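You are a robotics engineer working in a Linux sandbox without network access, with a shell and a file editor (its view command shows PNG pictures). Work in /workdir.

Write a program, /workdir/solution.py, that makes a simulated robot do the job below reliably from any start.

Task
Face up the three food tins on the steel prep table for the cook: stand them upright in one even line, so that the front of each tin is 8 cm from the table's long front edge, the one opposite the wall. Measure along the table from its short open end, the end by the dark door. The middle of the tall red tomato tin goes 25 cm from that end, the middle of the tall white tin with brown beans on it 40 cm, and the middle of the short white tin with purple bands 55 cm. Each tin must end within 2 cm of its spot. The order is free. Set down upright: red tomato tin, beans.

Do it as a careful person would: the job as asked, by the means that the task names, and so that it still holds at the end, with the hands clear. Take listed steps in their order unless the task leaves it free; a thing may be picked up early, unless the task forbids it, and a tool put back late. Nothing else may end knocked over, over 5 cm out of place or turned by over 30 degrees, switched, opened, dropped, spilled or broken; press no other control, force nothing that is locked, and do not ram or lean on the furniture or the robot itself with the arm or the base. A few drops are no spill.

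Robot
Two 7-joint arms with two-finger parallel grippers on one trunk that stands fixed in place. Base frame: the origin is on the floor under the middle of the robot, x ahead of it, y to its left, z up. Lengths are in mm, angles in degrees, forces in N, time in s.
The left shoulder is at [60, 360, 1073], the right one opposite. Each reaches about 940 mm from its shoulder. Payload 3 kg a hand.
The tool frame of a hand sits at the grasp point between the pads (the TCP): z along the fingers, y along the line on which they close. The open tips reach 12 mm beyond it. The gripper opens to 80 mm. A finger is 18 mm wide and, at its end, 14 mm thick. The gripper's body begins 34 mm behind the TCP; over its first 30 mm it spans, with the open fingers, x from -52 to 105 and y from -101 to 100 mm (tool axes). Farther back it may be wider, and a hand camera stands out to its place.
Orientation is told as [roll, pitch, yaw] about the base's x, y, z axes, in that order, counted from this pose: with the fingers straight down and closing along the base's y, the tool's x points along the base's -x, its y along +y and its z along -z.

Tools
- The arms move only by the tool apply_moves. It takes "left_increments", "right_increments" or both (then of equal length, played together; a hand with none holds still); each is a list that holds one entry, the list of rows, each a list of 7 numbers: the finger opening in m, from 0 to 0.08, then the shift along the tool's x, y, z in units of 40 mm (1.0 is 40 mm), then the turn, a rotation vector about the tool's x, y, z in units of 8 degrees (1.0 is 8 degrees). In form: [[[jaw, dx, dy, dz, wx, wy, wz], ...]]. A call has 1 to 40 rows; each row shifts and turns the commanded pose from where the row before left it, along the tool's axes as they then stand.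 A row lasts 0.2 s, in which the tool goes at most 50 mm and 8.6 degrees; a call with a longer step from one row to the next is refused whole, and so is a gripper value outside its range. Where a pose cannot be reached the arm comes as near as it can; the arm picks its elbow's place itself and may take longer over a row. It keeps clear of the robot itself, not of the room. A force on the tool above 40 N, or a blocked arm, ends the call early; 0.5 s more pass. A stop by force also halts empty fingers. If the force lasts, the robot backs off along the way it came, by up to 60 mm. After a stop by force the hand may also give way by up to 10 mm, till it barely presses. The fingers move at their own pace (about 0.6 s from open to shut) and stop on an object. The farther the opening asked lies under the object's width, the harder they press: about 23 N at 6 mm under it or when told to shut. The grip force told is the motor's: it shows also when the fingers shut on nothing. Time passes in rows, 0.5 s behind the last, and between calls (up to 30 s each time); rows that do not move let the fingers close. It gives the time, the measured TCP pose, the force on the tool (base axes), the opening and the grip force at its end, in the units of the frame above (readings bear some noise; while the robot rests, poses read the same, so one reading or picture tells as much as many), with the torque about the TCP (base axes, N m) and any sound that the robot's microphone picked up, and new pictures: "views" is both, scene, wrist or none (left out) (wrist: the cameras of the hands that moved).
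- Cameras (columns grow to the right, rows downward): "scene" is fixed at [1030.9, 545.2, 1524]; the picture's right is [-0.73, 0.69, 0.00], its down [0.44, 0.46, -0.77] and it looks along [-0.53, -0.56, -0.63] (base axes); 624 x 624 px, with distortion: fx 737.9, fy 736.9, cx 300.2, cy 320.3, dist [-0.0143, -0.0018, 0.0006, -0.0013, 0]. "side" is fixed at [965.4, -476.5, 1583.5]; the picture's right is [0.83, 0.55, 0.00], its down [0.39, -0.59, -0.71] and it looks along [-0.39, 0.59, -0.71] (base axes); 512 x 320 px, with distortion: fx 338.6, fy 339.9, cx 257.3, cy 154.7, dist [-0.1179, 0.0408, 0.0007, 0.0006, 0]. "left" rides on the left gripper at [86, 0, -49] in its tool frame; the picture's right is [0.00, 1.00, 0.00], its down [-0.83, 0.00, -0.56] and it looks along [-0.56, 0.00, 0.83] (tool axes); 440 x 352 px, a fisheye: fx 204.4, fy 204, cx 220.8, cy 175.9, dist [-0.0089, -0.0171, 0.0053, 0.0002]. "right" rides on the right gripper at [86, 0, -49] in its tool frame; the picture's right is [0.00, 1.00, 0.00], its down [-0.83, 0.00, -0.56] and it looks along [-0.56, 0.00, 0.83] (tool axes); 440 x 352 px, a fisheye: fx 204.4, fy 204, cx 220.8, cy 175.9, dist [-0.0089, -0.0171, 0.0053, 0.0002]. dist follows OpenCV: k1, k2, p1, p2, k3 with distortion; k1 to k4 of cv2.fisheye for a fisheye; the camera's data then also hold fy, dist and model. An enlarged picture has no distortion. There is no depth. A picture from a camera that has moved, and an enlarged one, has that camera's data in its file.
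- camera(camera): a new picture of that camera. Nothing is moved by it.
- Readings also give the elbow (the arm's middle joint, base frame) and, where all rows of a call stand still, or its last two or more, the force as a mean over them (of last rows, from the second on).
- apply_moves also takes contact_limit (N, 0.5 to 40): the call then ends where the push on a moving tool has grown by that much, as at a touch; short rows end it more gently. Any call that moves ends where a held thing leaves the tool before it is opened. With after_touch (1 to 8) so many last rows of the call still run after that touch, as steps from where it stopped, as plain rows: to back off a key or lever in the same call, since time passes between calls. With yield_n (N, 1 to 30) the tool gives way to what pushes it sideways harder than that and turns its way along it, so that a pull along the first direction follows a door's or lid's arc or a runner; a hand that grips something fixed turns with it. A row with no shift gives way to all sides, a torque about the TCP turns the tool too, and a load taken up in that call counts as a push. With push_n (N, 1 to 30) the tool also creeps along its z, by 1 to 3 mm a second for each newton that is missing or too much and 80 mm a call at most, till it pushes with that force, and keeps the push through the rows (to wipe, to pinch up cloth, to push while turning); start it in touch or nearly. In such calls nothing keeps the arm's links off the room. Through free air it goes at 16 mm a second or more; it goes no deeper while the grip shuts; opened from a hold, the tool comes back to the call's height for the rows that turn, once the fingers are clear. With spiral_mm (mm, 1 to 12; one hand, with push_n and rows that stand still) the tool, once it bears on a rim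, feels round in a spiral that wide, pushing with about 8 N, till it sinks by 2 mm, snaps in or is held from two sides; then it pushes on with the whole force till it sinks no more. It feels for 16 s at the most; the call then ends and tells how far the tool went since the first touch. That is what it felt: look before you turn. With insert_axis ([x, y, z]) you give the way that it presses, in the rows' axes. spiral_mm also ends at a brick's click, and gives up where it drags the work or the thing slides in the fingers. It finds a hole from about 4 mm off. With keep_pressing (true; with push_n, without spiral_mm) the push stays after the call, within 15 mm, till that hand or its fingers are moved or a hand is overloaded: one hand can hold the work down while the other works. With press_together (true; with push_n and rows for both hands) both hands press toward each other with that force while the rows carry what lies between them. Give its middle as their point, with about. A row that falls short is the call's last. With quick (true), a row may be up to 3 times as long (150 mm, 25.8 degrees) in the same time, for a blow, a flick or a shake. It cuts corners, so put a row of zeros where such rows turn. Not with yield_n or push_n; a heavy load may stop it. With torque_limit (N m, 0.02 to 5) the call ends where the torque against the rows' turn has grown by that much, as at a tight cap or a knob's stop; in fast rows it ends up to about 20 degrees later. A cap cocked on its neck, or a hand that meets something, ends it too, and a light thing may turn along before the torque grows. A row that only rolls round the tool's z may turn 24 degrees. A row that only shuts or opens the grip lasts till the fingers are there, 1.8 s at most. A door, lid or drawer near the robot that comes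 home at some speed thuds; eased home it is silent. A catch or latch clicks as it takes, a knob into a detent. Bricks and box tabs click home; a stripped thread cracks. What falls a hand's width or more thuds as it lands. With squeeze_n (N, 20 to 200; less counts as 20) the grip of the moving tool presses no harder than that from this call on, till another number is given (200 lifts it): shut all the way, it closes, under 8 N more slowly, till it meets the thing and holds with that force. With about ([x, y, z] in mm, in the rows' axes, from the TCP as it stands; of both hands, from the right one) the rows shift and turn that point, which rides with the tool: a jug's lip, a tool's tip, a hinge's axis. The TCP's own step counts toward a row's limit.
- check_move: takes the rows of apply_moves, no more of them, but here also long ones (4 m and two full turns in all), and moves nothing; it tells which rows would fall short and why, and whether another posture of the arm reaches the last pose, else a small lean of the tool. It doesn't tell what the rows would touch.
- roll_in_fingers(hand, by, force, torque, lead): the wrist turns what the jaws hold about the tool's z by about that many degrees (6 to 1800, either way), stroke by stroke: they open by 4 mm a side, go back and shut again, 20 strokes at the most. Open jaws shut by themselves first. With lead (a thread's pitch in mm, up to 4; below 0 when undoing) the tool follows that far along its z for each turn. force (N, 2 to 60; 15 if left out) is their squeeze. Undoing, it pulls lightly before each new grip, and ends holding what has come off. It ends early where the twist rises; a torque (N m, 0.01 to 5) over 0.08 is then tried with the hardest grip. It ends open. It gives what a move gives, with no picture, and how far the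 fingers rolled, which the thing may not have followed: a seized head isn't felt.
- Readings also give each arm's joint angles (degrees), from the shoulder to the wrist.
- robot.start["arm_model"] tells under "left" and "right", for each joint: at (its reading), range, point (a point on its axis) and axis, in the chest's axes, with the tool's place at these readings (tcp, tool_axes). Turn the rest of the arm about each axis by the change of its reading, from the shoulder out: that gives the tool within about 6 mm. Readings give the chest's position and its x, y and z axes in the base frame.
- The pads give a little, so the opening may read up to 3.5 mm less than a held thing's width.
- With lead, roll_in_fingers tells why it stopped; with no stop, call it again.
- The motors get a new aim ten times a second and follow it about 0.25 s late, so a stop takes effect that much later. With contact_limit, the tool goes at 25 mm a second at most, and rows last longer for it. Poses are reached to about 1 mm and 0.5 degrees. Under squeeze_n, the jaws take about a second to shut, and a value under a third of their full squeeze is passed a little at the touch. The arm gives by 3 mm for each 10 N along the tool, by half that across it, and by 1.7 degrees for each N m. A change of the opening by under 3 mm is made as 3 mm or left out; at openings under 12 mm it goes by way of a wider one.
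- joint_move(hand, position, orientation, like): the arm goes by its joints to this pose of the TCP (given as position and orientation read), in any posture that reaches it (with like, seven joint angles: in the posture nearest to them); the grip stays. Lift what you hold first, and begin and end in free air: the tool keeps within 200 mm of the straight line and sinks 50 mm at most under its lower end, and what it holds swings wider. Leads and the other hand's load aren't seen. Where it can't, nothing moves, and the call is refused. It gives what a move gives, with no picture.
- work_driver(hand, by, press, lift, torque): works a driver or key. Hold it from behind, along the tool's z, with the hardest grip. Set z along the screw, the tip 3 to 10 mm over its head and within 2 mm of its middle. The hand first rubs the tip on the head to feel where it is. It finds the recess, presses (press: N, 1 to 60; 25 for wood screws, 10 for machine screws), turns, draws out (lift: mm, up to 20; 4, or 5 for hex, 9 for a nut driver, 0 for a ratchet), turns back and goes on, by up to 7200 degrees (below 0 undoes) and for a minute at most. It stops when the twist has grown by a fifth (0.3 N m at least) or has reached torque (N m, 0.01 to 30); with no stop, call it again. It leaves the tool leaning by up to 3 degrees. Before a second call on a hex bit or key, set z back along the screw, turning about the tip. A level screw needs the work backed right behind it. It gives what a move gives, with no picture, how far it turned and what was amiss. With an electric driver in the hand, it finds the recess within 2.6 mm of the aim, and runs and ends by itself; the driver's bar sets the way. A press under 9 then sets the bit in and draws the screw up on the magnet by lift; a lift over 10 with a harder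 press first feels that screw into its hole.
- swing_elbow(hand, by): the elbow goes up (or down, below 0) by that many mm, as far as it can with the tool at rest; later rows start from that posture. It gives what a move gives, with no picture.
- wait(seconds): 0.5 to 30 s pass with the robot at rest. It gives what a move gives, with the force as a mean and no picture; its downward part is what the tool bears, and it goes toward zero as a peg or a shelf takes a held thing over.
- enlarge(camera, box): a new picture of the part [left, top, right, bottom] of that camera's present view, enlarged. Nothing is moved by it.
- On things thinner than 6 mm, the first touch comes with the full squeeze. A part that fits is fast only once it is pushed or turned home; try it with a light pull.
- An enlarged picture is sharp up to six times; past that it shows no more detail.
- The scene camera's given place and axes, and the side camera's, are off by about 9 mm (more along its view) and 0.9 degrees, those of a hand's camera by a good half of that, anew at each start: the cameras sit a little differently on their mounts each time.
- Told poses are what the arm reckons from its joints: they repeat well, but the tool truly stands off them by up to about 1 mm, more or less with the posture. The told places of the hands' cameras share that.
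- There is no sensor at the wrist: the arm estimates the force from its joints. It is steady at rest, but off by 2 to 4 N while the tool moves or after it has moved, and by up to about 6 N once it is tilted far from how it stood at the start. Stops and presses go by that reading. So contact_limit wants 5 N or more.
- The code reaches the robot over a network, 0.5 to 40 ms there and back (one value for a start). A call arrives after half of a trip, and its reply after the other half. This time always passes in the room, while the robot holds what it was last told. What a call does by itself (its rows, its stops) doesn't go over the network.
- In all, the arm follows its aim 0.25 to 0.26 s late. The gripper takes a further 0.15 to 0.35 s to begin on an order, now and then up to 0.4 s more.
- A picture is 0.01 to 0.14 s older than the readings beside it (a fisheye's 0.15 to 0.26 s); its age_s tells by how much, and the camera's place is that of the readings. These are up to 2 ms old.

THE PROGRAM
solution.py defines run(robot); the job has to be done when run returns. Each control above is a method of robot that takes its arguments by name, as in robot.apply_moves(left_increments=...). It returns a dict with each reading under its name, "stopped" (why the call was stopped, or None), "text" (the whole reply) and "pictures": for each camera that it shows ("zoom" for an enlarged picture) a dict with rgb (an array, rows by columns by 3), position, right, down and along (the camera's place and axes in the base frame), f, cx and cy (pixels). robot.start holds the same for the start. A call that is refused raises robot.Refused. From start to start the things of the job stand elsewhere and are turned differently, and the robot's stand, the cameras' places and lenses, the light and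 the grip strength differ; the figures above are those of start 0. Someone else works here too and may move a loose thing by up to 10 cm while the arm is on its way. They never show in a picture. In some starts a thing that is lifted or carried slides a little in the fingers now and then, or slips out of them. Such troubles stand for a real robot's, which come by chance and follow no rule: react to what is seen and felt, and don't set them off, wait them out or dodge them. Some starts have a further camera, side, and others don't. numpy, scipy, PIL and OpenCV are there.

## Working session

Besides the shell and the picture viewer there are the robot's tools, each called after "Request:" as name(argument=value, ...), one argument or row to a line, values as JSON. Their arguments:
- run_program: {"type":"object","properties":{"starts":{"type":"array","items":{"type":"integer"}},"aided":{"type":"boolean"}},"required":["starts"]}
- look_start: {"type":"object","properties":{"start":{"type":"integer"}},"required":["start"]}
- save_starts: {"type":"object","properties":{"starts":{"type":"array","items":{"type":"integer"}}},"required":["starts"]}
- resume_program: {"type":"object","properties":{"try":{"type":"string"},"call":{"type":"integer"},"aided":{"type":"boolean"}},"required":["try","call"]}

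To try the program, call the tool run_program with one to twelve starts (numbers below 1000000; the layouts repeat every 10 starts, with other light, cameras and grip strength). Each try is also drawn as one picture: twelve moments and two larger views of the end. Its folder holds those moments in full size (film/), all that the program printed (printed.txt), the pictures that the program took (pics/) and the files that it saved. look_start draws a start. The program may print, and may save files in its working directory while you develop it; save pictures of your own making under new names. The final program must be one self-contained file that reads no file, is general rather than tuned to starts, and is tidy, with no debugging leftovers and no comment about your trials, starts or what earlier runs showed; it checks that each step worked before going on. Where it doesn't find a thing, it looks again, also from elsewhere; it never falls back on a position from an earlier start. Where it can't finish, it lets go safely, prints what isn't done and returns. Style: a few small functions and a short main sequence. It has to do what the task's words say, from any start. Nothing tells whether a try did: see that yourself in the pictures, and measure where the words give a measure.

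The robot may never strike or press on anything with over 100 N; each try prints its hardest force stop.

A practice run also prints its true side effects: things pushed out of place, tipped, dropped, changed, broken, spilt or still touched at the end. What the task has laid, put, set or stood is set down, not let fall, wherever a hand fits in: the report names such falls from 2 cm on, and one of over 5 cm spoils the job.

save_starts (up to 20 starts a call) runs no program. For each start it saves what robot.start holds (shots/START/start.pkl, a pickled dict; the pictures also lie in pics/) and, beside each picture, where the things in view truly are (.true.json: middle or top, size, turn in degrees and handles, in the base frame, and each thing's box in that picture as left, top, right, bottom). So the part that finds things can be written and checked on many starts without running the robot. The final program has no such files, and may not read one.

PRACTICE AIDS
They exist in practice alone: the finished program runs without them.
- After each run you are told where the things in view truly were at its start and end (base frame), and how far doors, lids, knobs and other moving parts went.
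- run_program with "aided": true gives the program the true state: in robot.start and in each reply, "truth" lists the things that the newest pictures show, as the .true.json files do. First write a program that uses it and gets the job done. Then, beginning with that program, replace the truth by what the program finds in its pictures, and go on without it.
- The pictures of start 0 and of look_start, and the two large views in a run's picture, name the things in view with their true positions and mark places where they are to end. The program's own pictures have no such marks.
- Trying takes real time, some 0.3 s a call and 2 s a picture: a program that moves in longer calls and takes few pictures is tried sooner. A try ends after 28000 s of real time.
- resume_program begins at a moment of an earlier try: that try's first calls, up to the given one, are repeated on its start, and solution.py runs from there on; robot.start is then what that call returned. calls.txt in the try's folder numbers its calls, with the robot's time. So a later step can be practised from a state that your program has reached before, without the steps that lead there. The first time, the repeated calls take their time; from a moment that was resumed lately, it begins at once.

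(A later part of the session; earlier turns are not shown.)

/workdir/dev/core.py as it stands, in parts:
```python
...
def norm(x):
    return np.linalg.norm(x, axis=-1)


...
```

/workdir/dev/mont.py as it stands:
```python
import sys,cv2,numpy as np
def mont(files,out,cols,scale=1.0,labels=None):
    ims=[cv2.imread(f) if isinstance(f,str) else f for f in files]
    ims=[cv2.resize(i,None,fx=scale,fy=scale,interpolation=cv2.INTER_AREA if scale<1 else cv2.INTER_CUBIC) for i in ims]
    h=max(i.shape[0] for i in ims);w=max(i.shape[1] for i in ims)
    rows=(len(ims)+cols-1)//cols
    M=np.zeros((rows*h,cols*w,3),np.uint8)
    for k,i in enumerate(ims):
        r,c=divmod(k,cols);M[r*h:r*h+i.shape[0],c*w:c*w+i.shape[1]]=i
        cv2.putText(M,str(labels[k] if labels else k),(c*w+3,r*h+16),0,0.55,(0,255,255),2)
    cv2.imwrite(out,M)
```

Request:
run_program(
  starts=[100,101,102,103,104,105,106,107,108,109],
)

```text
start 100: the program ran to its end; ended at 345 s after 231 calls; force stops 0; side effects: none; picture: runs/011_start100/film.png
truly, at the start (base frame, mm): tomatoes tin middle [736.0, -96.0, 914.0], turned -155.0 degrees; front of the prep table top [705.0, -300.0, 860.0], turned -90.0 degrees; fava beans tin middle [823.0, 143.0, 914.0], turned 115.0 degrees; tea milk tin middle [679.0, -232.0, 891.0], turned 93.0 degrees; rolling board middle [960.0, -190.0, 875.0], turned -90.0 degrees; dough ball middle [920.0, -383.0, 881.0]
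truly, at the end (base frame, mm): tomatoes tin middle [694.0, 312.0, 914.0], turned -133.0 degrees; front of the prep table top [705.0, -300.0, 860.0], turned -90.0 degrees; fava beans tin middle [694.0, 161.0, 914.0], turned 136.0 degrees; tea milk tin middle [688.0, 12.0, 891.0], turned 135.0 degrees
truly, parts that move: mixer speed knob turns from 0 (shut) to 135 (open) degrees: 0 at the start, 0 to 0 on the way, 0 at the end; roti maker switch turns from -8 (shut) to 8 (open) degrees: -8 at the start, -8 to -8 on the way, -8 at the end; roti maker lid turns from 0 (shut) to 100 (open) degrees: 100 at the start, 100 to 100 on the way, 100 at the end
Looking again: the tomato tin is not where it was seen
All three tins stand in line.

start 101: the program ran to its end; ended at 385 s after 280 calls; force stops 0; side effects: none; picture: runs/011_start101/film.png
truly, at the start (base frame, mm): tomatoes tin middle [771.0, -43.0, 914.0], turned 167.0 degrees; front of the prep table top [923.0, -279.0, 860.0], turned -45.0 degrees; fava beans tin middle [666.0, 91.0, 914.0], turned -39.0 degrees; tea milk tin middle [851.0, -173.0, 891.0], turned -48.0 degrees; yoghurt jug middle [545.0, 386.0, 940.0], turned -105.0 degrees; steel tumbler middle [636.0, 283.0, 910.0], turned -45.0 degrees; mixer speed knob middle [696.0, 470.0, 922.0], turned to 0.0 degrees (shut 0.0, open 135.0); mixer jar lid middle [764.0, 537.0, 1187.0], turned -135.0 degrees; mixer jar middle [746.0, 520.0, 1083.0], turned -135.0 degrees; roti maker switch middle [808.0, 182.0, 888.0], turned to -8.0 degrees (shut -8.0, open 8.0)
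truly, at the end (base frame, mm): tomatoes tin middle [485.0, 145.0, 914.0], turned -167.0 degrees; front of the prep table top [923.0, -279.0, 860.0], turned -45.0 degrees; fava beans tin middle [592.0, 39.0, 914.0], turned -14.0 degrees; tea milk tin middle [694.0, -70.0, 891.0], turned 8.0 degrees; yoghurt jug middle [545.0, 386.0, 940.0], turned -105.0 degrees
truly, parts that move: mixer speed knob turns from 0 (shut) to 135 (open) degrees: 0 at the start, 0 to 0 on the way, 0 at the end; roti maker switch turns from -8 (shut) to 8 (open) degrees: -8 at the start, -8 to -8 on the way, -8 at the end
Looking again: the tomato tin slides in the fingers
Looking again: the bean tin slides in the fingers
All three tins stand in line.

start 102: the program ran to its end; ended at 327 s after 234 calls; force stops 0; side effects: none; picture: runs/011_start102/film.png
truly, at the start (base frame, mm): tomatoes tin middle [803.0, -136.0, 914.0], turned 112.0 degrees; front of the prep table top [852.0, -279.0, 860.0], turned -45.0 degrees; fava beans tin middle [614.0, 107.0, 914.0], turned -124.0 degrees; tea milk tin middle [907.0, -279.0, 891.0], turned 103.0 degrees; steel tumbler middle [566.0, 283.0, 910.0], turned -45.0 degrees; yoghurt jug middle [474.0, 386.0, 940.0], turned -105.0 degrees; roti maker switch middle [737.0, 182.0, 888.0], turned to -8.0 degrees (shut -8.0, open 8.0); mixer speed knob middle [625.0, 470.0, 922.0], turned to 0.0 degrees (shut 0.0, open 135.0); mixer jar middle [675.0, 520.0, 1083.0], turned -135.0 degrees; mixer jar lid middle [693.0, 537.0, 1187.0], turned -135.0 degrees; roti maker middle [854.0, 274.0, 902.0], turned -45.0 degrees; mixer grinder middle [693.0, 537.0, 939.0], turned -45.0 degrees; roti maker lid middle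 [964.0, 384.0, 1066.0], turned to 100.0 degrees (shut 0.0, open 100.0)
truly, at the end (base frame, mm): tomatoes tin middle [416.0, 141.0, 914.0], turned 152.0 degrees; front of the prep table top [852.0, -279.0, 860.0], turned -45.0 degrees; fava beans tin middle [524.0, 37.0, 914.0], turned -70.0 degrees; tea milk tin middle [628.0, -72.0, 891.0], turned 177.0 degrees; yoghurt jug middle [474.0, 386.0, 940.0], turned -105.0 degrees; mixer jar lid middle [693.0, 537.0, 1187.0], turned -135.0 degrees; mixer jar middle [675.0, 520.0, 1083.0], turned -135.0 degrees
truly, parts that move: roti maker switch turns from -8 (shut) to 8 (open) degrees: -8 at the start, -8 to -8 on the way, -8 at the end; mixer speed knob turns from 0 (shut) to 135 (open) degrees: 0 at the start, 0 to 0 on the way, 0 at the end; roti maker lid turns from 0 (shut) to 100 (open) degrees: 100 at the start, 100 to 100 on the way, 100 at the end
Looking again: the tomato tin is not where it was seen
All three tins stand in line.

start 103: the program ran to its end; ended at 340 s after 245 calls; force stops 0; side effects: none; picture: runs/011_start103/film.png
truly, at the start (base frame, mm): tomatoes tin middle [682.0, -110.0, 914.0], turned -152.0 degrees; front of the prep table top [817.0, -314.0, 860.0], turned -45.0 degrees; fava beans tin middle [566.0, 94.0, 914.0], turned 27.0 degrees; tea milk tin middle [794.0, -268.0, 891.0], turned -35.0 degrees; mixer jar lid middle [657.0, 502.0, 1187.0], turned -135.0 degrees; mixer jar middle [640.0, 485.0, 1083.0], turned -135.0 degrees; steel tumbler middle [530.0, 248.0, 910.0], turned -45.0 degrees; roti maker switch middle [701.0, 147.0, 888.0], turned to -8.0 degrees (shut -8.0, open 8.0); roti maker lid middle [929.0, 349.0,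 1066.0], turned to 100.0 degrees (shut 0.0, open 100.0); mixer speed knob middle [590.0, 435.0, 922.0], turned to 0.0 degrees (shut 0.0, open 135.0); yoghurt jug middle [439.0, 351.0, 940.0], turned -105.0 degrees; roti maker middle [818.0, 239.0, 902.0], turned -45.0 degrees; mixer grinder middle [657.0, 502.0, 939.0], turned -45.0 degrees; mixer grinder plug middle [860.0, 577.0, 1060.0], turned -45.0 degrees
truly, at the end (base frame, mm): tomatoes tin middle [377.0, 109.0, 914.0], turned -125.0 degrees; front of the prep table top [817.0, -314.0, 860.0], turned -45.0 degrees; fava beans tin middle [486.0, 5.0, 914.0], turned 70.0 degrees; tea milk tin middle [589.0, -106.0, 891.0], turned 80.0 degrees; mixer jar lid middle [657.0, 502.0, 1187.0], turned -135.0 degrees; yoghurt jug middle [439.0, 351.0, 940.0], turned -105.0 degrees; mixer jar middle [640.0, 485.0, 1083.0], turned -135.0 degrees; mixer speed knob middle [590.0, 435.0, 922.0], turned to 0.0 degrees (shut 0.0, open 135.0)
truly, parts that move: roti maker switch turns from -8 (shut) to 8 (open) degrees: -8 at the start, -8 to -8 on the way, -8 at the end; roti maker lid turns from 0 (shut) to 100 (open) degrees: 100 at the start, 100 to 100 on the way, 100 at the end; mixer speed knob turns from 0 (shut) to 135 (open) degrees: 0 at the start, 0 to 0 on the way, 0 at the end
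Looking again: the short tin slides in the fingers
Looking again: the short tin slides in the fingers
All three tins stand in line.

start 104: the program ran to its end; ended at 268 s after 201 calls; force stops 0; side effects: none; picture: runs/011_start104/film.png
truly, at the start (base frame, mm): tomatoes tin middle [735.0, -42.0, 914.0], turned -66.0 degrees; front of the prep table top [923.0, -279.0, 860.0], turned -45.0 degrees; fava beans tin middle [694.0, 87.0, 914.0], turned -178.0 degrees; tea milk tin middle [760.0, -176.0, 891.0], turned -127.0 degrees; mixer jar lid middle [764.0, 537.0, 1187.0], turned -135.0 degrees; yoghurt jug middle [545.0, 386.0, 940.0], turned -105.0 degrees; steel tumbler middle [636.0, 283.0, 910.0], turned -45.0 degrees; mixer jar middle [746.0, 520.0, 1083.0], turned -135.0 degrees; mixer speed knob middle [696.0, 470.0, 922.0], turned to 0.0 degrees (shut 0.0, open 135.0); mixer grinder middle [764.0, 537.0, 939.0], turned -45.0 degrees; roti maker switch middle [808.0, 182.0, 888.0], turned to -8.0 degrees (shut -8.0, open 8.0); roti maker middle [925.0, 274.0, 902.0], turned -45.0 degrees; roti maker lid middle [1035.0, 384.0, 1066.0], turned to 100.0 degrees (shut 0.0, open 100.0)
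truly, at the end (base frame, mm): tomatoes tin middle [481.0, 149.0, 914.0], turned -63.0 degrees; front of the prep table top [923.0, -279.0, 860.0], turned -45.0 degrees; fava beans tin middle [587.0, 44.0, 914.0], turned -161.0 degrees; tea milk tin middle [690.0, -67.0, 891.0], turned -57.0 degrees; yoghurt jug middle [545.0, 386.0, 940.0], turned -105.0 degrees
truly, parts that move: mixer speed knob turns from 0 (shut) to 135 (open) degrees: 0 at the start, 0 to 0 on the way, 0 at the end; roti maker switch turns from -8 (shut) to 8 (open) degrees: -8 at the start, -8 to -8 on the way, -8 at the end; roti maker lid turns from 0 (shut) to 100 (open) degrees: 100 at the start, 100 to 100 on the way, 100 at the end
All three tins stand in line.

start 105: the program ran to its end; ended at 336 s after 234 calls; force stops 0; side effects: none; picture: runs/011_start105/film.png
truly, at the start (base frame, mm): tomatoes tin middle [690.0, -162.0, 914.0], turned 122.0 degrees; front of the prep table top [655.0, -350.0, 860.0], turned -90.0 degrees; fava beans tin middle [764.0, 153.0, 914.0], turned -86.0 degrees; tea milk tin middle [667.0, -270.0, 891.0], turned -12.0 degrees; rolling board middle [910.0, -240.0, 875.0], turned -90.0 degrees; dough ball middle [870.0, -433.0, 881.0]; steel tumbler middle [850.0, 250.0, 910.0], turned -90.0 degrees; dough ball middle [869.0, -498.0, 882.0]
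truly, at the end (base frame, mm): tomatoes tin middle [643.0, 263.0, 914.0], turned 146.0 degrees; front of the prep table top [655.0, -350.0, 860.0], turned -90.0 degrees; fava beans tin middle [644.0, 112.0, 914.0], turned -78.0 degrees; tea milk tin middle [636.0, -39.0, 891.0], turned 30.0 degrees
truly, parts that move: mixer speed knob turns from 0 (shut) to 135 (open) degrees: 0 at the start, 0 to 0 on the way, 0 at the end; roti maker switch turns from -8 (shut) to 8 (open) degrees: -8 at the start, -8 to -8 on the way, -8 at the end
Looking again: the tomato tin is not where it was seen
All three tins stand in line.

start 106: the program ran to its end; ended at 280 s after 205 calls; force stops 0; side effects: none; picture: runs/011_start106/film.png
truly, at the start (base frame, mm): tomatoes tin middle [482.0, -588.0, 914.0], turned 151.0 degrees; front of the prep table top [405.0, -750.0, 860.0], turned -90.0 degrees; fava beans tin middle [530.0, -312.0, 914.0], turned -54.0 degrees; tea milk tin middle [426.0, -713.0, 891.0], turned -95.0 degrees; yoghurt jug middle [609.0, -12.0, 940.0], turned -150.0 degrees; steel tumbler middle [600.0, -150.0, 910.0], turned -90.0 degrees; mixer jar lid middle [870.0, -60.0, 1187.0], turned -180.0 degrees; mixer speed knob middle [774.0, -60.0, 922.0], turned to 0.0 degrees (shut 0.0, open 135.0); mixer jar middle [845.0, -60.0, 1083.0], turned -180.0 degrees
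truly, at the end (base frame, mm): tomatoes tin middle [397.0, -138.0, 914.0], turned -162.0 degrees; front of the prep table top [405.0, -750.0, 860.0], turned -90.0 degrees; fava beans tin middle [399.0, -287.0, 914.0], turned -10.0 degrees; tea milk tin middle [394.0, -437.0, 891.0], turned -27.0 degrees
truly, parts that move: mixer speed knob turns from 0 (shut) to 135 (open) degrees: 0 at the start, 0 to 0 on the way, 0 at the end; roti maker switch turns from -8 (shut) to 8 (open) degrees: -8 at the start, -8 to -8 on the way, -8 at the end; roti maker lid turns from 0 (shut) to 100 (open) degrees: 100 at the start, 100 to 100 on the way, 100 at the end
All three tins stand in line.

start 107: the program ran to its end; ended at 382 s after 275 calls; force stops 0; side effects: none; picture: runs/011_start107/film.png
truly, at the start (base frame, mm): tomatoes tin middle [740.0, -127.0, 914.0], turned -172.0 degrees; front of the prep table top [887.0, -315.0, 860.0], turned -45.0 degrees; fava beans tin middle [638.0, 49.0, 914.0], turned -85.0 degrees; tea milk tin middle [859.0, -317.0, 891.0], turned -102.0 degrees; steel tumbler middle [601.0, 247.0, 910.0], turned -45.0 degrees; yoghurt jug middle [510.0, 351.0, 940.0], turned -105.0 degrees; mixer jar lid middle [728.0, 502.0, 1187.0], turned -135.0 degrees; mixer jar middle [711.0, 484.0, 1083.0], turned -135.0 degrees; mixer speed knob middle [661.0, 434.0, 922.0], turned to 0.0 degrees (shut 0.0, open 135.0); roti maker switch middle [772.0, 147.0, 888.0], turned to -8.0 degrees (shut -8.0, open 8.0); mixer grinder middle [728.0, 502.0, 939.0], turned -45.0 degrees; roti maker middle [889.0, 239.0, 902.0], turned -45.0 degrees
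truly, at the end (base frame, mm): tomatoes tin middle [452.0, 109.0, 914.0], turned 142.0 degrees; front of the prep table top [887.0, -315.0, 860.0], turned -45.0 degrees; fava beans tin middle [557.0, 6.0, 914.0], turned -42.0 degrees; tea milk tin middle [660.0, -113.0, 891.0], turned 18.0 degrees; yoghurt jug middle [510.0, 351.0, 940.0], turned -105.0 degrees; mixer jar lid middle [728.0, 502.0, 1187.0], turned -135.0 degrees
truly, parts that move: mixer speed knob turns from 0 (shut) to 135 (open) degrees: 0 at the start, 0 to 0 on the way, 0 at the end; roti maker switch turns from -8 (shut) to 8 (open) degrees: -8 at the start, -8 to -8 on the way, -8 at the end
Looking again: the tomato tin is not where it was seen
Looking again: the bean tin slides in the fingers
Looking again: the short tin slides in the fingers
Looking again: the short tin slides in the fingers
All three tins stand in line.

start 108: the program ran to its end; ended at 317 s after 231 calls; force stops 0; side effects: none; picture: runs/011_start108/film.png
truly, at the start (base frame, mm): tomatoes tin middle [717.0, -87.0, 914.0], turned 114.0 degrees; front of the prep table top [888.0, -314.0, 860.0], turned -45.0 degrees; fava beans tin middle [682.0, 60.0, 914.0], turned 84.0 degrees; tea milk tin middle [785.0, -263.0, 891.0], turned 81.0 degrees; steel tumbler middle [601.0, 248.0, 910.0], turned -45.0 degrees; roti maker switch middle [772.0, 147.0, 888.0], turned to -8.0 degrees (shut -8.0, open 8.0); yoghurt jug middle [510.0, 351.0, 940.0], turned -105.0 degrees; mixer speed knob middle [661.0, 435.0, 922.0], turned to 0.0 degrees (shut 0.0, open 135.0); mixer jar middle [710.0, 485.0, 1083.0], turned -135.0 degrees; mixer jar lid middle [728.0, 502.0, 1187.0], turned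 -135.0 degrees; roti maker middle [889.0, 239.0, 902.0], turned -45.0 degrees; mixer grinder middle [728.0, 502.0, 939.0], turned -45.0 degrees; roti maker lid middle [999.0, 349.0, 1066.0], turned to 100.0 degrees (shut 0.0, open 100.0)
truly, at the end (base frame, mm): tomatoes tin middle [449.0, 111.0, 914.0], turned 97.0 degrees; front of the prep table top [888.0, -314.0, 860.0], turned -45.0 degrees; fava beans tin middle [555.0, 4.0, 914.0], turned 139.0 degrees; tea milk tin middle [658.0, -109.0, 891.0], turned 173.0 degrees; yoghurt jug middle [510.0, 351.0, 940.0], turned -105.0 degrees; mixer jar lid middle [728.0, 502.0, 1187.0], turned -135.0 degrees
truly, parts that move: roti maker switch turns from -8 (shut) to 8 (open) degrees: -8 at the start, -8 to -8 on the way, -8 at the end; mixer speed knob turns from 0 (shut) to 135 (open) degrees: 0 at the start, 0 to 0 on the way, 0 at the end; roti maker lid turns from 0 (shut) to 100 (open) degrees: 100 at the start, 100 to 100 on the way, 100 at the end
Looking again: the short tin is not where it was seen
Looking again: the short tin slides in the fingers
All three tins stand in line.

start 109: the program ran to its end; ended at 324 s after 239 calls; force stops 0; side effects: none; picture: runs/011_start109/film.png
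truly, at the start (base frame, mm): tomatoes tin middle [713.0, -43.0, 914.0], turned 17.0 degrees; front of the prep table top [852.0, -279.0, 860.0], turned -45.0 degrees; fava beans tin middle [607.0, 118.0, 914.0], turned 36.0 degrees; tea milk tin middle [845.0, -245.0, 891.0], turned 139.0 degrees; steel tumbler middle [566.0, 283.0, 910.0], turned -45.0 degrees; yoghurt jug middle [474.0, 387.0, 940.0], turned -105.0 degrees; mixer jar middle [675.0, 520.0, 1083.0], turned -135.0 degrees; mixer speed knob middle [625.0, 470.0, 922.0], turned to 0.0 degrees (shut 0.0, open 135.0); mixer jar lid middle [693.0, 538.0, 1187.0], turned -135.0 degrees; roti maker switch middle [737.0, 183.0, 888.0], turned to -8.0 degrees (shut -8.0, open 8.0); mixer grinder middle [693.0, 538.0, 939.0], turned -45.0 degrees; roti maker middle [854.0, 274.0, 902.0], turned -45.0 degrees; roti maker lid middle [964.0, 385.0, 1066.0], turned to 100.0 degrees (shut 0.0, open 100.0); mixer grinder plug middle [895.0, 613.0, 1060.0], turned -45.0 degrees; mixer grinder cord middle [860.0, 599.0, 911.0]
truly, at the end (base frame, mm): tomatoes tin middle [413.0, 146.0, 914.0], turned 39.0 degrees; front of the prep table top [852.0, -279.0, 860.0], turned -45.0 degrees; fava beans tin middle [521.0, 41.0, 914.0], turned 102.0 degrees; tea milk tin middle [623.0, -77.0, 891.0], turned -152.0 degrees; yoghurt jug middle [474.0, 387.0, 940.0], turned -105.0 degrees; mixer jar lid middle [693.0, 538.0, 1187.0], turned -135.0 degrees; mixer jar middle [675.0, 520.0, 1083.0], turned -135.0 degrees
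truly, parts that move: mixer speed knob turns from 0 (shut) to 135 (open) degrees: 0 at the start, 0 to 0 on the way, 0 at the end; roti maker switch turns from -8 (shut) to 8 (open) degrees: -8 at the start, -8 to -8 on the way, -8 at the end; roti maker lid turns from 0 (shut) to 100 (open) degrees: 100 at the start, 100 to 100 on the way, 100 at the end
Looking again: the bean tin slides in the fingers
Looking again: the short tin slides in the fingers
All three tins stand in line.
```

```bash
cd /workdir/dev && cat > meas.py <<'EOF'
import sys,numpy as np
for line in sys.stdin:
    s,fx,fy,a,*p=map(float,line.split());a=np.radians(a);u=np.array([np.cos(a),np.sin(a)]);v=np.array([-u[1],u[0]]);C=np.array([fx,fy])-860*u-125*v
    print(int(s),[round(float(np.linalg.norm(np.array(p[2*i:2*i+2])-C-U*u-V*v)),1) for i,(U,V) in enumerate(((250,117),(400,117),(550,111)))])
EOF
python meas.py <<'EOF'
100 705 -300 -90 694 312 694 161 688 12
101 923 -279 -45 485 145 592 39 694 -70
102 852 -279 -45 416 141 524 37 628 -72
103 817 -314 -45 377 109 486 5 589 -106
104 923 -279 -45 481 149 587 44 690 -67
105 655 -350 -90 643 263 644 112 636 -39
106 405 -750 -90 397 -138 399 -287 394 -437
107 887 -315 -45 452 109 557 6 660 -113
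108 888 -314 -45 449 111 555 4 658 -109
109 852 -279 -45 413 146 521 41 623 -77
EOF
cat > ends.py <<'EOF'
import sys,cv2
from mont import mont
mont([cv2.imread(d+'/film.png')[600:,:640] for d in sys.argv[1:]],'m.png',3,.75,[d[-8:] for d in sys.argv[1:]])
EOF
python ends.py ../runs/011_*
```

```text
100 [3.6, 3.2, 3.6]
101 [2.0, 1.6, 0.3]
102 [5.8, 4.6, 5.6]
103 [4.0, 0.6, 1.7]
104 [5.5, 6.1, 4.7]
105 [5.0, 3.6, 5.1]
106 [2.0, 3.6, 4.2]
107 [2.6, 1.7, 7.6]
108 [2.1, 2.6, 4.4]
109 [2.1, 0.4, 7.3]
```

View /workdir/dev/m.png

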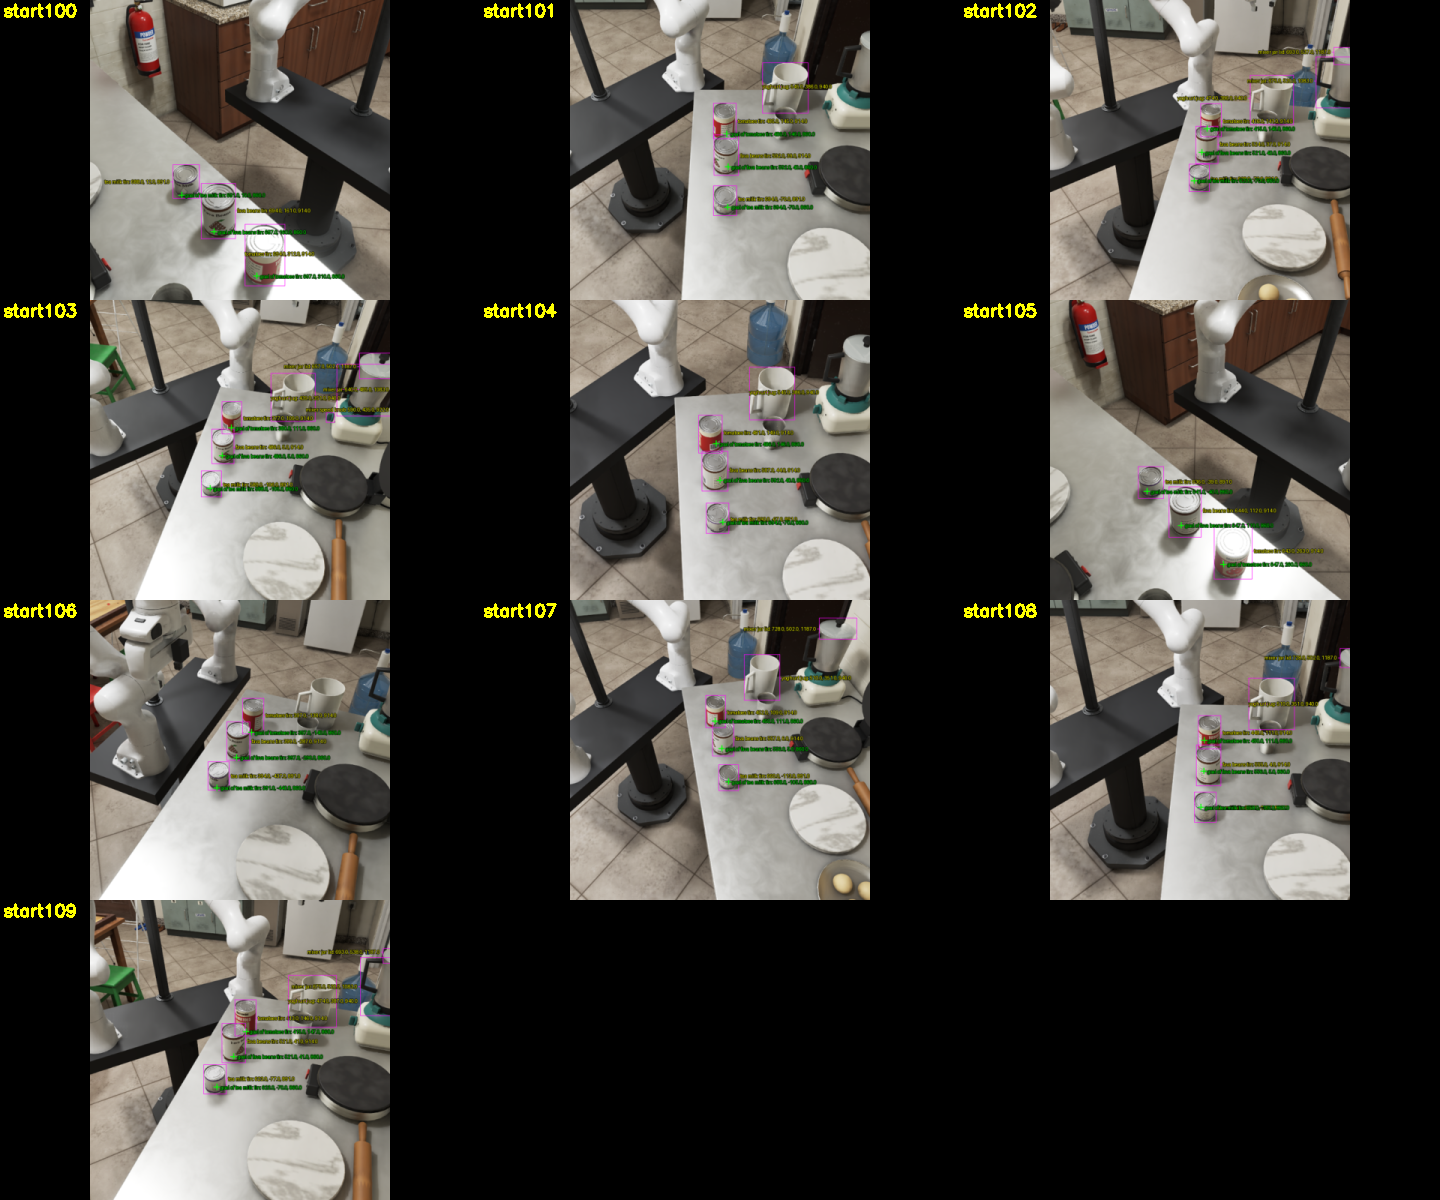

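```bash
cd /workdir/runs/011_start108 && sed -n 1,6p calls.txt | cut -c1-200; ls pics | head -5; grep -n contact_limit calls.txt | head -4 | cut -c1-200; cat printed.txt | tail -5
```

```text
1 3.0 s apply_moves
2 4.5 s joint_move
3 6.8 s apply_moves
4 8.1 s joint_move
5 11.0 s apply_moves
6 12.0 s wait
000_left.json
000_left.png
000_right.json
000_right.png
000_scene.json
Looking again: the short tin is not where it was seen
Looking again: the short tin slides in the fingers
All three tins stand in line.
```

Request:
run_program(
  starts=[5210,7331,18442,29553,40664,51775,62886,73997,85108,96219,107320,218435],
)

```text
start 5210: the program ran to its end; ended at 506 s after 352 calls; force stops 0; side effects: none; picture: runs/012_start5210/film.png
truly, at the start (base frame, mm): tomatoes tin middle [736.0, -96.0, 914.0], turned -155.0 degrees; front of the prep table top [705.0, -300.0, 860.0], turned -90.0 degrees; fava beans tin middle [823.0, 143.0, 914.0], turned 115.0 degrees; tea milk tin middle [679.0, -232.0, 891.0], turned 93.0 degrees; steel tumbler middle [900.0, 300.0, 910.0], turned -90.0 degrees; yoghurt jug middle [909.0, 437.0, 940.0], turned -150.0 degrees
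truly, at the end (base frame, mm): tomatoes tin middle [697.0, 309.0, 914.0], turned -136.0 degrees; front of the prep table top [705.0, -300.0, 860.0], turned -90.0 degrees; fava beans tin middle [698.0, 159.0, 914.0], turned 136.0 degrees; tea milk tin middle [692.0, 10.0, 891.0], turned 127.0 degrees
truly, parts that move: mixer speed knob turns from 0 (shut) to 135 (open) degrees: 0 at the start, 0 to 0 on the way, 0 at the end; roti maker switch turns from -8 (shut) to 8 (open) degrees: -8 at the start, -8 to -8 on the way, -8 at the end; roti maker lid turns from 0 (shut) to 100 (open) degrees: 100 at the start, 100 to 100 on the way, 100 at the end
Looking again: the tomato tin slides in the fingers
Looking again: the tomato tin slides in the fingers
Looking again: the tomato tin slides in the fingers
All three tins stand in line.

start 7331: the program ran to its end; ended at 265 s after 198 calls; force stops 0; side effects: none; picture: runs/012_start7331/film.png
truly, at the start (base frame, mm): tomatoes tin middle [771.0, -43.0, 914.0], turned 167.0 degrees; front of the prep table top [923.0, -279.0, 860.0], turned -45.0 degrees; fava beans tin middle [666.0, 91.0, 914.0], turned -39.0 degrees; tea milk tin middle [851.0, -173.0, 891.0], turned -48.0 degrees; yoghurt jug middle [545.0, 386.0, 940.0], turned -105.0 degrees; steel tumbler middle [636.0, 283.0, 910.0], turned -45.0 degrees; mixer speed knob middle [696.0, 470.0, 922.0], turned to 0.0 degrees (shut 0.0, open 135.0); mixer jar middle [746.0, 520.0, 1083.0], turned -135.0 degrees; mixer jar lid middle [764.0, 537.0, 1187.0], turned -135.0 degrees; roti maker switch middle [808.0, 182.0, 888.0], turned to -8.0 degrees (shut -8.0, open 8.0); mixer grinder middle [764.0, 537.0, 939.0], turned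 -45.0 degrees; roti maker middle [925.0, 274.0, 902.0], turned -45.0 degrees
truly, at the end (base frame, mm): tomatoes tin middle [486.0, 146.0, 914.0], turned -167.0 degrees; front of the prep table top [923.0, -279.0, 860.0], turned -45.0 degrees; fava beans tin middle [592.0, 38.0, 914.0], turned 6.0 degrees; tea milk tin middle [692.0, -72.0, 891.0], turned 8.0 degrees; yoghurt jug middle [545.0, 386.0, 940.0], turned -105.0 degrees
truly, parts that move: mixer speed knob turns from 0 (shut) to 135 (open) degrees: 0 at the start, 0 to 0 on the way, 0 at the end; roti maker switch turns from -8 (shut) to 8 (open) degrees: -8 at the start, -8 to -8 on the way, -8 at the end
All three tins stand in line.

start 18442: the program ran to its end; ended at 271 s after 204 calls; force stops 0; side effects: none; picture: runs/012_start18442/film.png
truly, at the start (base frame, mm): tomatoes tin middle [803.0, -136.0, 914.0], turned 112.0 degrees; front of the prep table top [852.0, -279.0, 860.0], turned -45.0 degrees; fava beans tin middle [614.0, 107.0, 914.0], turned -124.0 degrees; tea milk tin middle [907.0, -279.0, 891.0], turned 103.0 degrees; steel tumbler middle [566.0, 283.0, 910.0], turned -45.0 degrees; roti maker switch middle [737.0, 182.0, 888.0], turned to -8.0 degrees (shut -8.0, open 8.0); yoghurt jug middle [474.0, 386.0, 940.0], turned -105.0 degrees; mixer jar lid middle [693.0, 537.0, 1187.0], turned -135.0 degrees; mixer jar middle [675.0, 520.0, 1083.0], turned -135.0 degrees; mixer speed knob middle [625.0, 470.0, 922.0], turned to 0.0 degrees (shut 0.0, open 135.0); roti maker middle [854.0, 274.0, 902.0], turned -45.0 degrees; roti maker lid middle [964.0, 384.0, 1066.0], turned to 100.0 degrees (shut 0.0, open 100.0); mixer grinder middle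 [693.0, 537.0, 939.0], turned -45.0 degrees
truly, at the end (base frame, mm): tomatoes tin middle [415.0, 143.0, 914.0], turned 150.0 degrees; front of the prep table top [852.0, -279.0, 860.0], turned -45.0 degrees; fava beans tin middle [521.0, 39.0, 914.0], turned -78.0 degrees; tea milk tin middle [623.0, -74.0, 891.0], turned 169.0 degrees; yoghurt jug middle [474.0, 386.0, 940.0], turned -105.0 degrees; mixer jar lid middle [693.0, 537.0, 1187.0], turned -135.0 degrees; mixer jar middle [675.0, 520.0, 1083.0], turned -135.0 degrees
truly, parts that move: roti maker switch turns from -8 (shut) to 8 (open) degrees: -8 at the start, -8 to -8 on the way, -8 at the end; mixer speed knob turns from 0 (shut) to 135 (open) degrees: 0 at the start, 0 to 0 on the way, 0 at the end; roti maker lid turns from 0 (shut) to 100 (open) degrees: 100 at the start, 100 to 100 on the way, 100 at the end
All three tins stand in line.

start 29553: the program ran to its end; ended at 312 s after 228 calls; force stops 0; side effects: none; picture: runs/012_start29553/film.png
truly, at the start (base frame, mm): tomatoes tin middle [682.0, -110.0, 914.0], turned -152.0 degrees; front of the prep table top [817.0, -314.0, 860.0], turned -45.0 degrees; fava beans tin middle [566.0, 94.0, 914.0], turned 27.0 degrees; tea milk tin middle [794.0, -268.0, 891.0], turned -35.0 degrees; roti maker switch middle [701.0, 147.0, 888.0], turned to -8.0 degrees (shut -8.0, open 8.0); steel tumbler middle [530.0, 248.0, 910.0], turned -45.0 degrees; roti maker middle [818.0, 239.0, 902.0], turned -45.0 degrees; mixer jar lid middle [657.0, 502.0, 1187.0], turned -135.0 degrees; mixer jar middle [640.0, 485.0, 1083.0], turned -135.0 degrees; roti maker lid middle [929.0, 349.0, 1066.0], turned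 to 100.0 degrees (shut 0.0, open 100.0); yoghurt jug middle [439.0, 351.0, 940.0], turned -105.0 degrees; mixer speed knob middle [590.0, 435.0, 922.0], turned to 0.0 degrees (shut 0.0, open 135.0); mixer grinder middle [657.0, 502.0, 939.0], turned -45.0 degrees
truly, at the end (base frame, mm): tomatoes tin middle [376.0, 108.0, 914.0], turned -176.0 degrees; front of the prep table top [817.0, -314.0, 860.0], turned -45.0 degrees; fava beans tin middle [484.0, 0.0, 914.0], turned 64.0 degrees; tea milk tin middle [584.0, -109.0, 891.0], turned 36.0 degrees; mixer jar lid middle [657.0, 502.0, 1187.0], turned -135.0 degrees; yoghurt jug middle [439.0, 351.0, 940.0], turned -105.0 degrees; mixer jar middle [640.0, 485.0, 1083.0], turned -135.0 degrees; mixer speed knob middle [590.0, 435.0, 922.0], turned to 0.0 degrees (shut 0.0, open 135.0)
truly, parts that move: roti maker switch turns from -8 (shut) to 8 (open) degrees: -8 at the start, -8 to -8 on the way, -8 at the end; roti maker lid turns from 0 (shut) to 100 (open) degrees: 100 at the start, 100 to 100 on the way, 100 at the end; mixer speed knob turns from 0 (shut) to 135 (open) degrees: 0 at the start, 0 to 0 on the way, 0 at the end
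Looking again: the tomato tin is not where it was seen
All three tins stand in line.

start 40664: the program ran to its end; ended at 387 s after 280 calls; force stops 0; side effects: none; picture: runs/012_start40664/film.png
truly, at the start (base frame, mm): tomatoes tin middle [735.0, -42.0, 914.0], turned -66.0 degrees; front of the prep table top [923.0, -279.0, 860.0], turned -45.0 degrees; fava beans tin middle [694.0, 87.0, 914.0], turned -178.0 degrees; tea milk tin middle [760.0, -176.0, 891.0], turned -127.0 degrees; yoghurt jug middle [545.0, 386.0, 940.0], turned -105.0 degrees; steel tumbler middle [636.0, 283.0, 910.0], turned -45.0 degrees; mixer speed knob middle [696.0, 470.0, 922.0], turned to 0.0 degrees (shut 0.0, open 135.0); roti maker switch middle [808.0, 182.0, 888.0], turned to -8.0 degrees (shut -8.0, open 8.0); mixer jar middle [746.0, 520.0, 1083.0], turned -135.0 degrees
truly, at the end (base frame, mm): tomatoes tin middle [485.0, 146.0, 914.0], turned -64.0 degrees; front of the prep table top [923.0, -279.0, 860.0], turned -45.0 degrees; fava beans tin middle [592.0, 39.0, 914.0], turned -131.0 degrees; tea milk tin middle [695.0, -71.0, 891.0], turned -49.0 degrees; yoghurt jug middle [545.0, 386.0, 940.0], turned -105.0 degrees
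truly, parts that move: mixer speed knob turns from 0 (shut) to 135 (open) degrees: 0 at the start, 0 to 0 on the way, 0 at the end; roti maker switch turns from -8 (shut) to 8 (open) degrees: -8 at the start, -8 to -8 on the way, -8 at the end
Looking again: the bean tin slides in the fingers
Looking again: the bean tin slides in the fingers
Looking again: the short tin slides in the fingers
All three tins stand in line.

start 51775: the program ran to its end; ended at 355 s after 251 calls; force stops 0; side effects: none; picture: runs/012_start51775/film.png
truly, at the start (base frame, mm): tomatoes tin middle [690.0, -162.0, 914.0], turned 122.0 degrees; front of the prep table top [655.0, -350.0, 860.0], turned -90.0 degrees; fava beans tin middle [764.0, 153.0, 914.0], turned -86.0 degrees; tea milk tin middle [667.0, -270.0, 891.0], turned -12.0 degrees; steel tumbler middle [850.0, 250.0, 910.0], turned -90.0 degrees; yoghurt jug middle [859.0, 388.0, 940.0], turned -150.0 degrees; roti maker switch middle [900.0, 58.0, 888.0], turned to -8.0 degrees (shut -8.0, open 8.0)
truly, at the end (base frame, mm): tomatoes tin middle [649.0, 258.0, 914.0], turned 152.0 degrees; front of the prep table top [655.0, -350.0, 860.0], turned -90.0 degrees; fava beans tin middle [653.0, 116.0, 914.0], turned -108.0 degrees; tea milk tin middle [639.0, -41.0, 891.0], turned 24.0 degrees
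truly, parts that move: roti maker switch turns from -8 (shut) to 8 (open) degrees: -8 at the start, -8 to -8 on the way, -8 at the end; mixer speed knob turns from 0 (shut) to 135 (open) degrees: 0 at the start, 0 to 0 on the way, 0 at the end
Looking again: the bean tin slides in the fingers
Looking again: the bean tin slides in the fingers
All three tins stand in line.

start 62886: the program ran to its end; ended at 259 s after 197 calls; force stops 0; side effects: none; picture: runs/012_start62886/film.png
truly, at the start (base frame, mm): tomatoes tin middle [482.0, -588.0, 914.0], turned 151.0 degrees; front of the prep table top [405.0, -750.0, 860.0], turned -90.0 degrees; fava beans tin middle [530.0, -312.0, 914.0], turned -54.0 degrees; tea milk tin middle [426.0, -713.0, 891.0], turned -95.0 degrees; yoghurt jug middle [609.0, -12.0, 940.0], turned -150.0 degrees; steel tumbler middle [600.0, -150.0, 910.0], turned -90.0 degrees; mixer jar lid middle [870.0, -60.0, 1187.0], turned -180.0 degrees; mixer speed knob middle [774.0, -60.0, 922.0], turned to 0.0 degrees (shut 0.0, open 135.0); mixer jar middle [845.0, -60.0, 1083.0], turned -180.0 degrees; roti maker switch middle [650.0, -342.0, 888.0], turned to -8.0 degrees (shut -8.0, open 8.0); rolling board middle [660.0, -640.0, 875.0], turned -90.0 degrees
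truly, at the end (base frame, mm): tomatoes tin middle [397.0, -142.0, 914.0], turned -162.0 degrees; front of the prep table top [405.0, -750.0, 860.0], turned -90.0 degrees; fava beans tin middle [398.0, -293.0, 914.0], turned -11.0 degrees; tea milk tin middle [394.0, -441.0, 891.0], turned 17.0 degrees
truly, parts that move: mixer speed knob turns from 0 (shut) to 135 (open) degrees: 0 at the start, 0 to 0 on the way, 0 at the end; roti maker switch turns from -8 (shut) to 8 (open) degrees: -8 at the start, -8 to -8 on the way, -8 at the end; roti maker lid turns from 0 (shut) to 100 (open) degrees: 100 at the start, 100 to 100 on the way, 100 at the end
All three tins stand in line.

start 73997: the program ran to its end; ended at 262 s after 201 calls; force stops 0; side effects: none; picture: runs/012_start73997/film.png
truly, at the start (base frame, mm): tomatoes tin middle [740.0, -127.0, 914.0], turned -172.0 degrees; front of the prep table top [887.0, -315.0, 860.0], turned -45.0 degrees; fava beans tin middle [638.0, 49.0, 914.0], turned -85.0 degrees; tea milk tin middle [859.0, -317.0, 891.0], turned -102.0 degrees; yoghurt jug middle [510.0, 351.0, 940.0], turned -105.0 degrees; steel tumbler middle [601.0, 247.0, 910.0], turned -45.0 degrees; mixer jar lid middle [728.0, 502.0, 1187.0], turned -135.0 degrees; mixer speed knob middle [661.0, 434.0, 922.0], turned to 0.0 degrees (shut 0.0, open 135.0); mixer jar middle [711.0, 484.0, 1083.0], turned -135.0 degrees; roti maker switch middle [772.0, 147.0, 888.0], turned to -8.0 degrees (shut -8.0, open 8.0)
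truly, at the end (base frame, mm): tomatoes tin middle [448.0, 111.0, 914.0], turned -148.0 degrees; front of the prep table top [887.0, -315.0, 860.0], turned -45.0 degrees; fava beans tin middle [553.0, 4.0, 914.0], turned -31.0 degrees; tea milk tin middle [654.0, -105.0, 891.0], turned -29.0 degrees; yoghurt jug middle [510.0, 351.0, 940.0], turned -105.0 degrees; mixer jar lid middle [728.0, 502.0, 1187.0], turned -135.0 degrees
truly, parts that move: mixer speed knob turns from 0 (shut) to 135 (open) degrees: 0 at the start, 0 to 0 on the way, 0 at the end; roti maker switch turns from -8 (shut) to 8 (open) degrees: -8 at the start, -8 to -8 on the way, -8 at the end
All three tins stand in line.

start 85108: the program ran to its end; ended at 380 s after 283 calls; force stops 0; side effects: none; picture: runs/012_start85108/film.png
truly, at the start (base frame, mm): tomatoes tin middle [717.0, -88.0, 914.0], turned 114.0 degrees; front of the prep table top [887.0, -315.0, 860.0], turned -45.0 degrees; fava beans tin middle [682.0, 59.0, 914.0], turned 84.0 degrees; tea milk tin middle [785.0, -263.0, 891.0], turned 81.0 degrees; steel tumbler middle [601.0, 247.0, 910.0], turned -45.0 degrees; yoghurt jug middle [510.0, 351.0, 940.0], turned -105.0 degrees; mixer jar lid middle [728.0, 502.0, 1187.0], turned -135.0 degrees; mixer jar middle [711.0, 484.0, 1083.0], turned -135.0 degrees; mixer speed knob middle [661.0, 434.0, 922.0], turned to 0.0 degrees (shut 0.0, open 135.0); roti maker switch middle [772.0, 147.0, 888.0], turned to -8.0 degrees (shut -8.0, open 8.0); mixer grinder middle [728.0, 502.0, 939.0], turned -45.0 degrees; roti maker middle [889.0, 239.0, 902.0], turned -45.0 degrees
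truly, at the end (base frame, mm): tomatoes tin middle [449.0, 111.0, 914.0], turned 104.0 degrees; front of the prep table top [887.0, -315.0, 860.0], turned -45.0 degrees; fava beans tin middle [556.0, -1.0, 914.0], turned 134.0 degrees; tea milk tin middle [658.0, -105.0, 891.0], turned -142.0 degrees; yoghurt jug middle [510.0, 351.0, 940.0], turned -105.0 degrees; mixer jar lid middle [728.0, 502.0, 1187.0], turned -135.0 degrees
truly, parts that move: mixer speed knob turns from 0 (shut) to 135 (open) degrees: 0 at the start, 0 to 0 on the way, 0 at the end; roti maker switch turns from -8 (shut) to 8 (open) degrees: -8 at the start, -8 to -8 on the way, -8 at the end; roti maker lid turns from 0 (shut) to 100 (open) degrees: 100 at the start, 100 to 100 on the way, 100 at the end
Looking again: the bean tin slides in the fingers
Looking again: the short tin slides in the fingers
All three tins stand in line.

start 96219: the program ran to its end; ended at 330 s after 236 calls; force stops 0; side effects: none; picture: runs/012_start96219/film.png
truly, at the start (base frame, mm): tomatoes tin middle [713.0, -43.0, 914.0], turned 17.0 degrees; front of the prep table top [852.0, -279.0, 860.0], turned -45.0 degrees; fava beans tin middle [607.0, 118.0, 914.0], turned 36.0 degrees; tea milk tin middle [845.0, -245.0, 891.0], turned 139.0 degrees; steel tumbler middle [566.0, 283.0, 910.0], turned -45.0 degrees; yoghurt jug middle [474.0, 387.0, 940.0], turned -105.0 degrees; mixer jar lid middle [693.0, 538.0, 1187.0], turned -135.0 degrees; mixer jar middle [675.0, 520.0, 1083.0], turned -135.0 degrees; mixer speed knob middle [625.0, 470.0, 922.0], turned to 0.0 degrees (shut 0.0, open 135.0); roti maker switch middle [737.0, 183.0, 888.0], turned to -8.0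 degrees (shut -8.0, open 8.0); mixer grinder middle [693.0, 538.0, 939.0], turned -45.0 degrees
truly, at the end (base frame, mm): tomatoes tin middle [414.0, 146.0, 914.0], turned 10.0 degrees; front of the prep table top [852.0, -279.0, 860.0], turned -45.0 degrees; fava beans tin middle [523.0, 40.0, 914.0], turned 80.0 degrees; tea milk tin middle [625.0, -71.0, 891.0], turned -150.0 degrees; yoghurt jug middle [474.0, 387.0, 940.0], turned -105.0 degrees; mixer jar lid middle [693.0, 538.0, 1187.0], turned -135.0 degrees; mixer jar middle [675.0, 520.0, 1083.0], turned -135.0 degrees
truly, parts that move: mixer speed knob turns from 0 (shut) to 135 (open) degrees: 0 at the start, 0 to 0 on the way, 0 at the end; roti maker switch turns from -8 (shut) to 8 (open) degrees: -8 at the start, -8 to -8 on the way, -8 at the end; roti maker lid turns from 0 (shut) to 100 (open) degrees: 100 at the start, 100 to 100 on the way, 100 at the end
Looking again: the tomato tin is not where it was seen
All three tins stand in line.

start 107320: the program ran to its end; ended at 362 s after 243 calls; force stops 0; side effects: none; picture: runs/012_start107320/film.png
truly, at the start (base frame, mm): tomatoes tin middle [736.0, -96.0, 914.0], turned -155.0 degrees; front of the prep table top [705.0, -300.0, 860.0], turned -90.0 degrees; fava beans tin middle [823.0, 143.0, 914.0], turned 115.0 degrees; tea milk tin middle [679.0, -232.0, 891.0], turned 93.0 degrees
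truly, at the end (base frame, mm): tomatoes tin middle [699.0, 309.0, 914.0], turned -127.0 degrees; front of the prep table top [705.0, -300.0, 860.0], turned -90.0 degrees; fava beans tin middle [699.0, 157.0, 914.0], turned 136.0 degrees; tea milk tin middle [694.0, 9.0, 891.0], turned 134.0 degrees
truly, parts that move: mixer speed knob turns from 0 (shut) to 135 (open) degrees: 0 at the start, 0 to 0 on the way, 0 at the end; roti maker switch turns from -8 (shut) to 8 (open) degrees: -8 at the start, -8 to -8 on the way, -8 at the end; roti maker lid turns from 0 (shut) to 100 (open) degrees: 100 at the start, 100 to 100 on the way, 100 at the end
Looking again: the tomato tin is not where it was seen
All three tins stand in line.

start 218435: the program ran to its end; ended at 479 s after 315 calls; force stops 0; side effects: none; picture: runs/012_start218435/film.png
truly, at the start (base frame, mm): tomatoes tin middle [690.0, -162.0, 914.0], turned 122.0 degrees; front of the prep table top [655.0, -350.0, 860.0], turned -90.0 degrees; fava beans tin middle [764.0, 153.0, 914.0], turned -86.0 degrees; tea milk tin middle [667.0, -270.0, 891.0], turned -12.0 degrees; steel tumbler middle [850.0, 250.0, 910.0], turned -90.0 degrees; yoghurt jug middle [859.0, 388.0, 940.0], turned -150.0 degrees; roti maker switch middle [900.0, 58.0, 888.0], turned to -8.0 degrees (shut -8.0, open 8.0)
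truly, at the end (base frame, mm): tomatoes tin middle [645.0, 260.0, 914.0], turned 156.0 degrees; front of the prep table top [655.0, -350.0, 860.0], turned -90.0 degrees; fava beans tin middle [645.0, 109.0, 914.0], turned -77.0 degrees; tea milk tin middle [634.0, -47.0, 891.0], turned 45.0 degrees
truly, parts that move: roti maker switch turns from -8 (shut) to 8 (open) degrees: -8 at the start, -8 to -8 on the way, -8 at the end; mixer speed knob turns from 0 (shut) to 135 (open) degrees: 0 at the start, 0 to 0 on the way, 0 at the end
Looking again: the tomato tin slides in the fingers
Looking again: the tomato tin is not where it was seen
Looking again: the short tin slides in the fingers
Looking again: the short tin slides in the fingers
All three tins stand in line.
```

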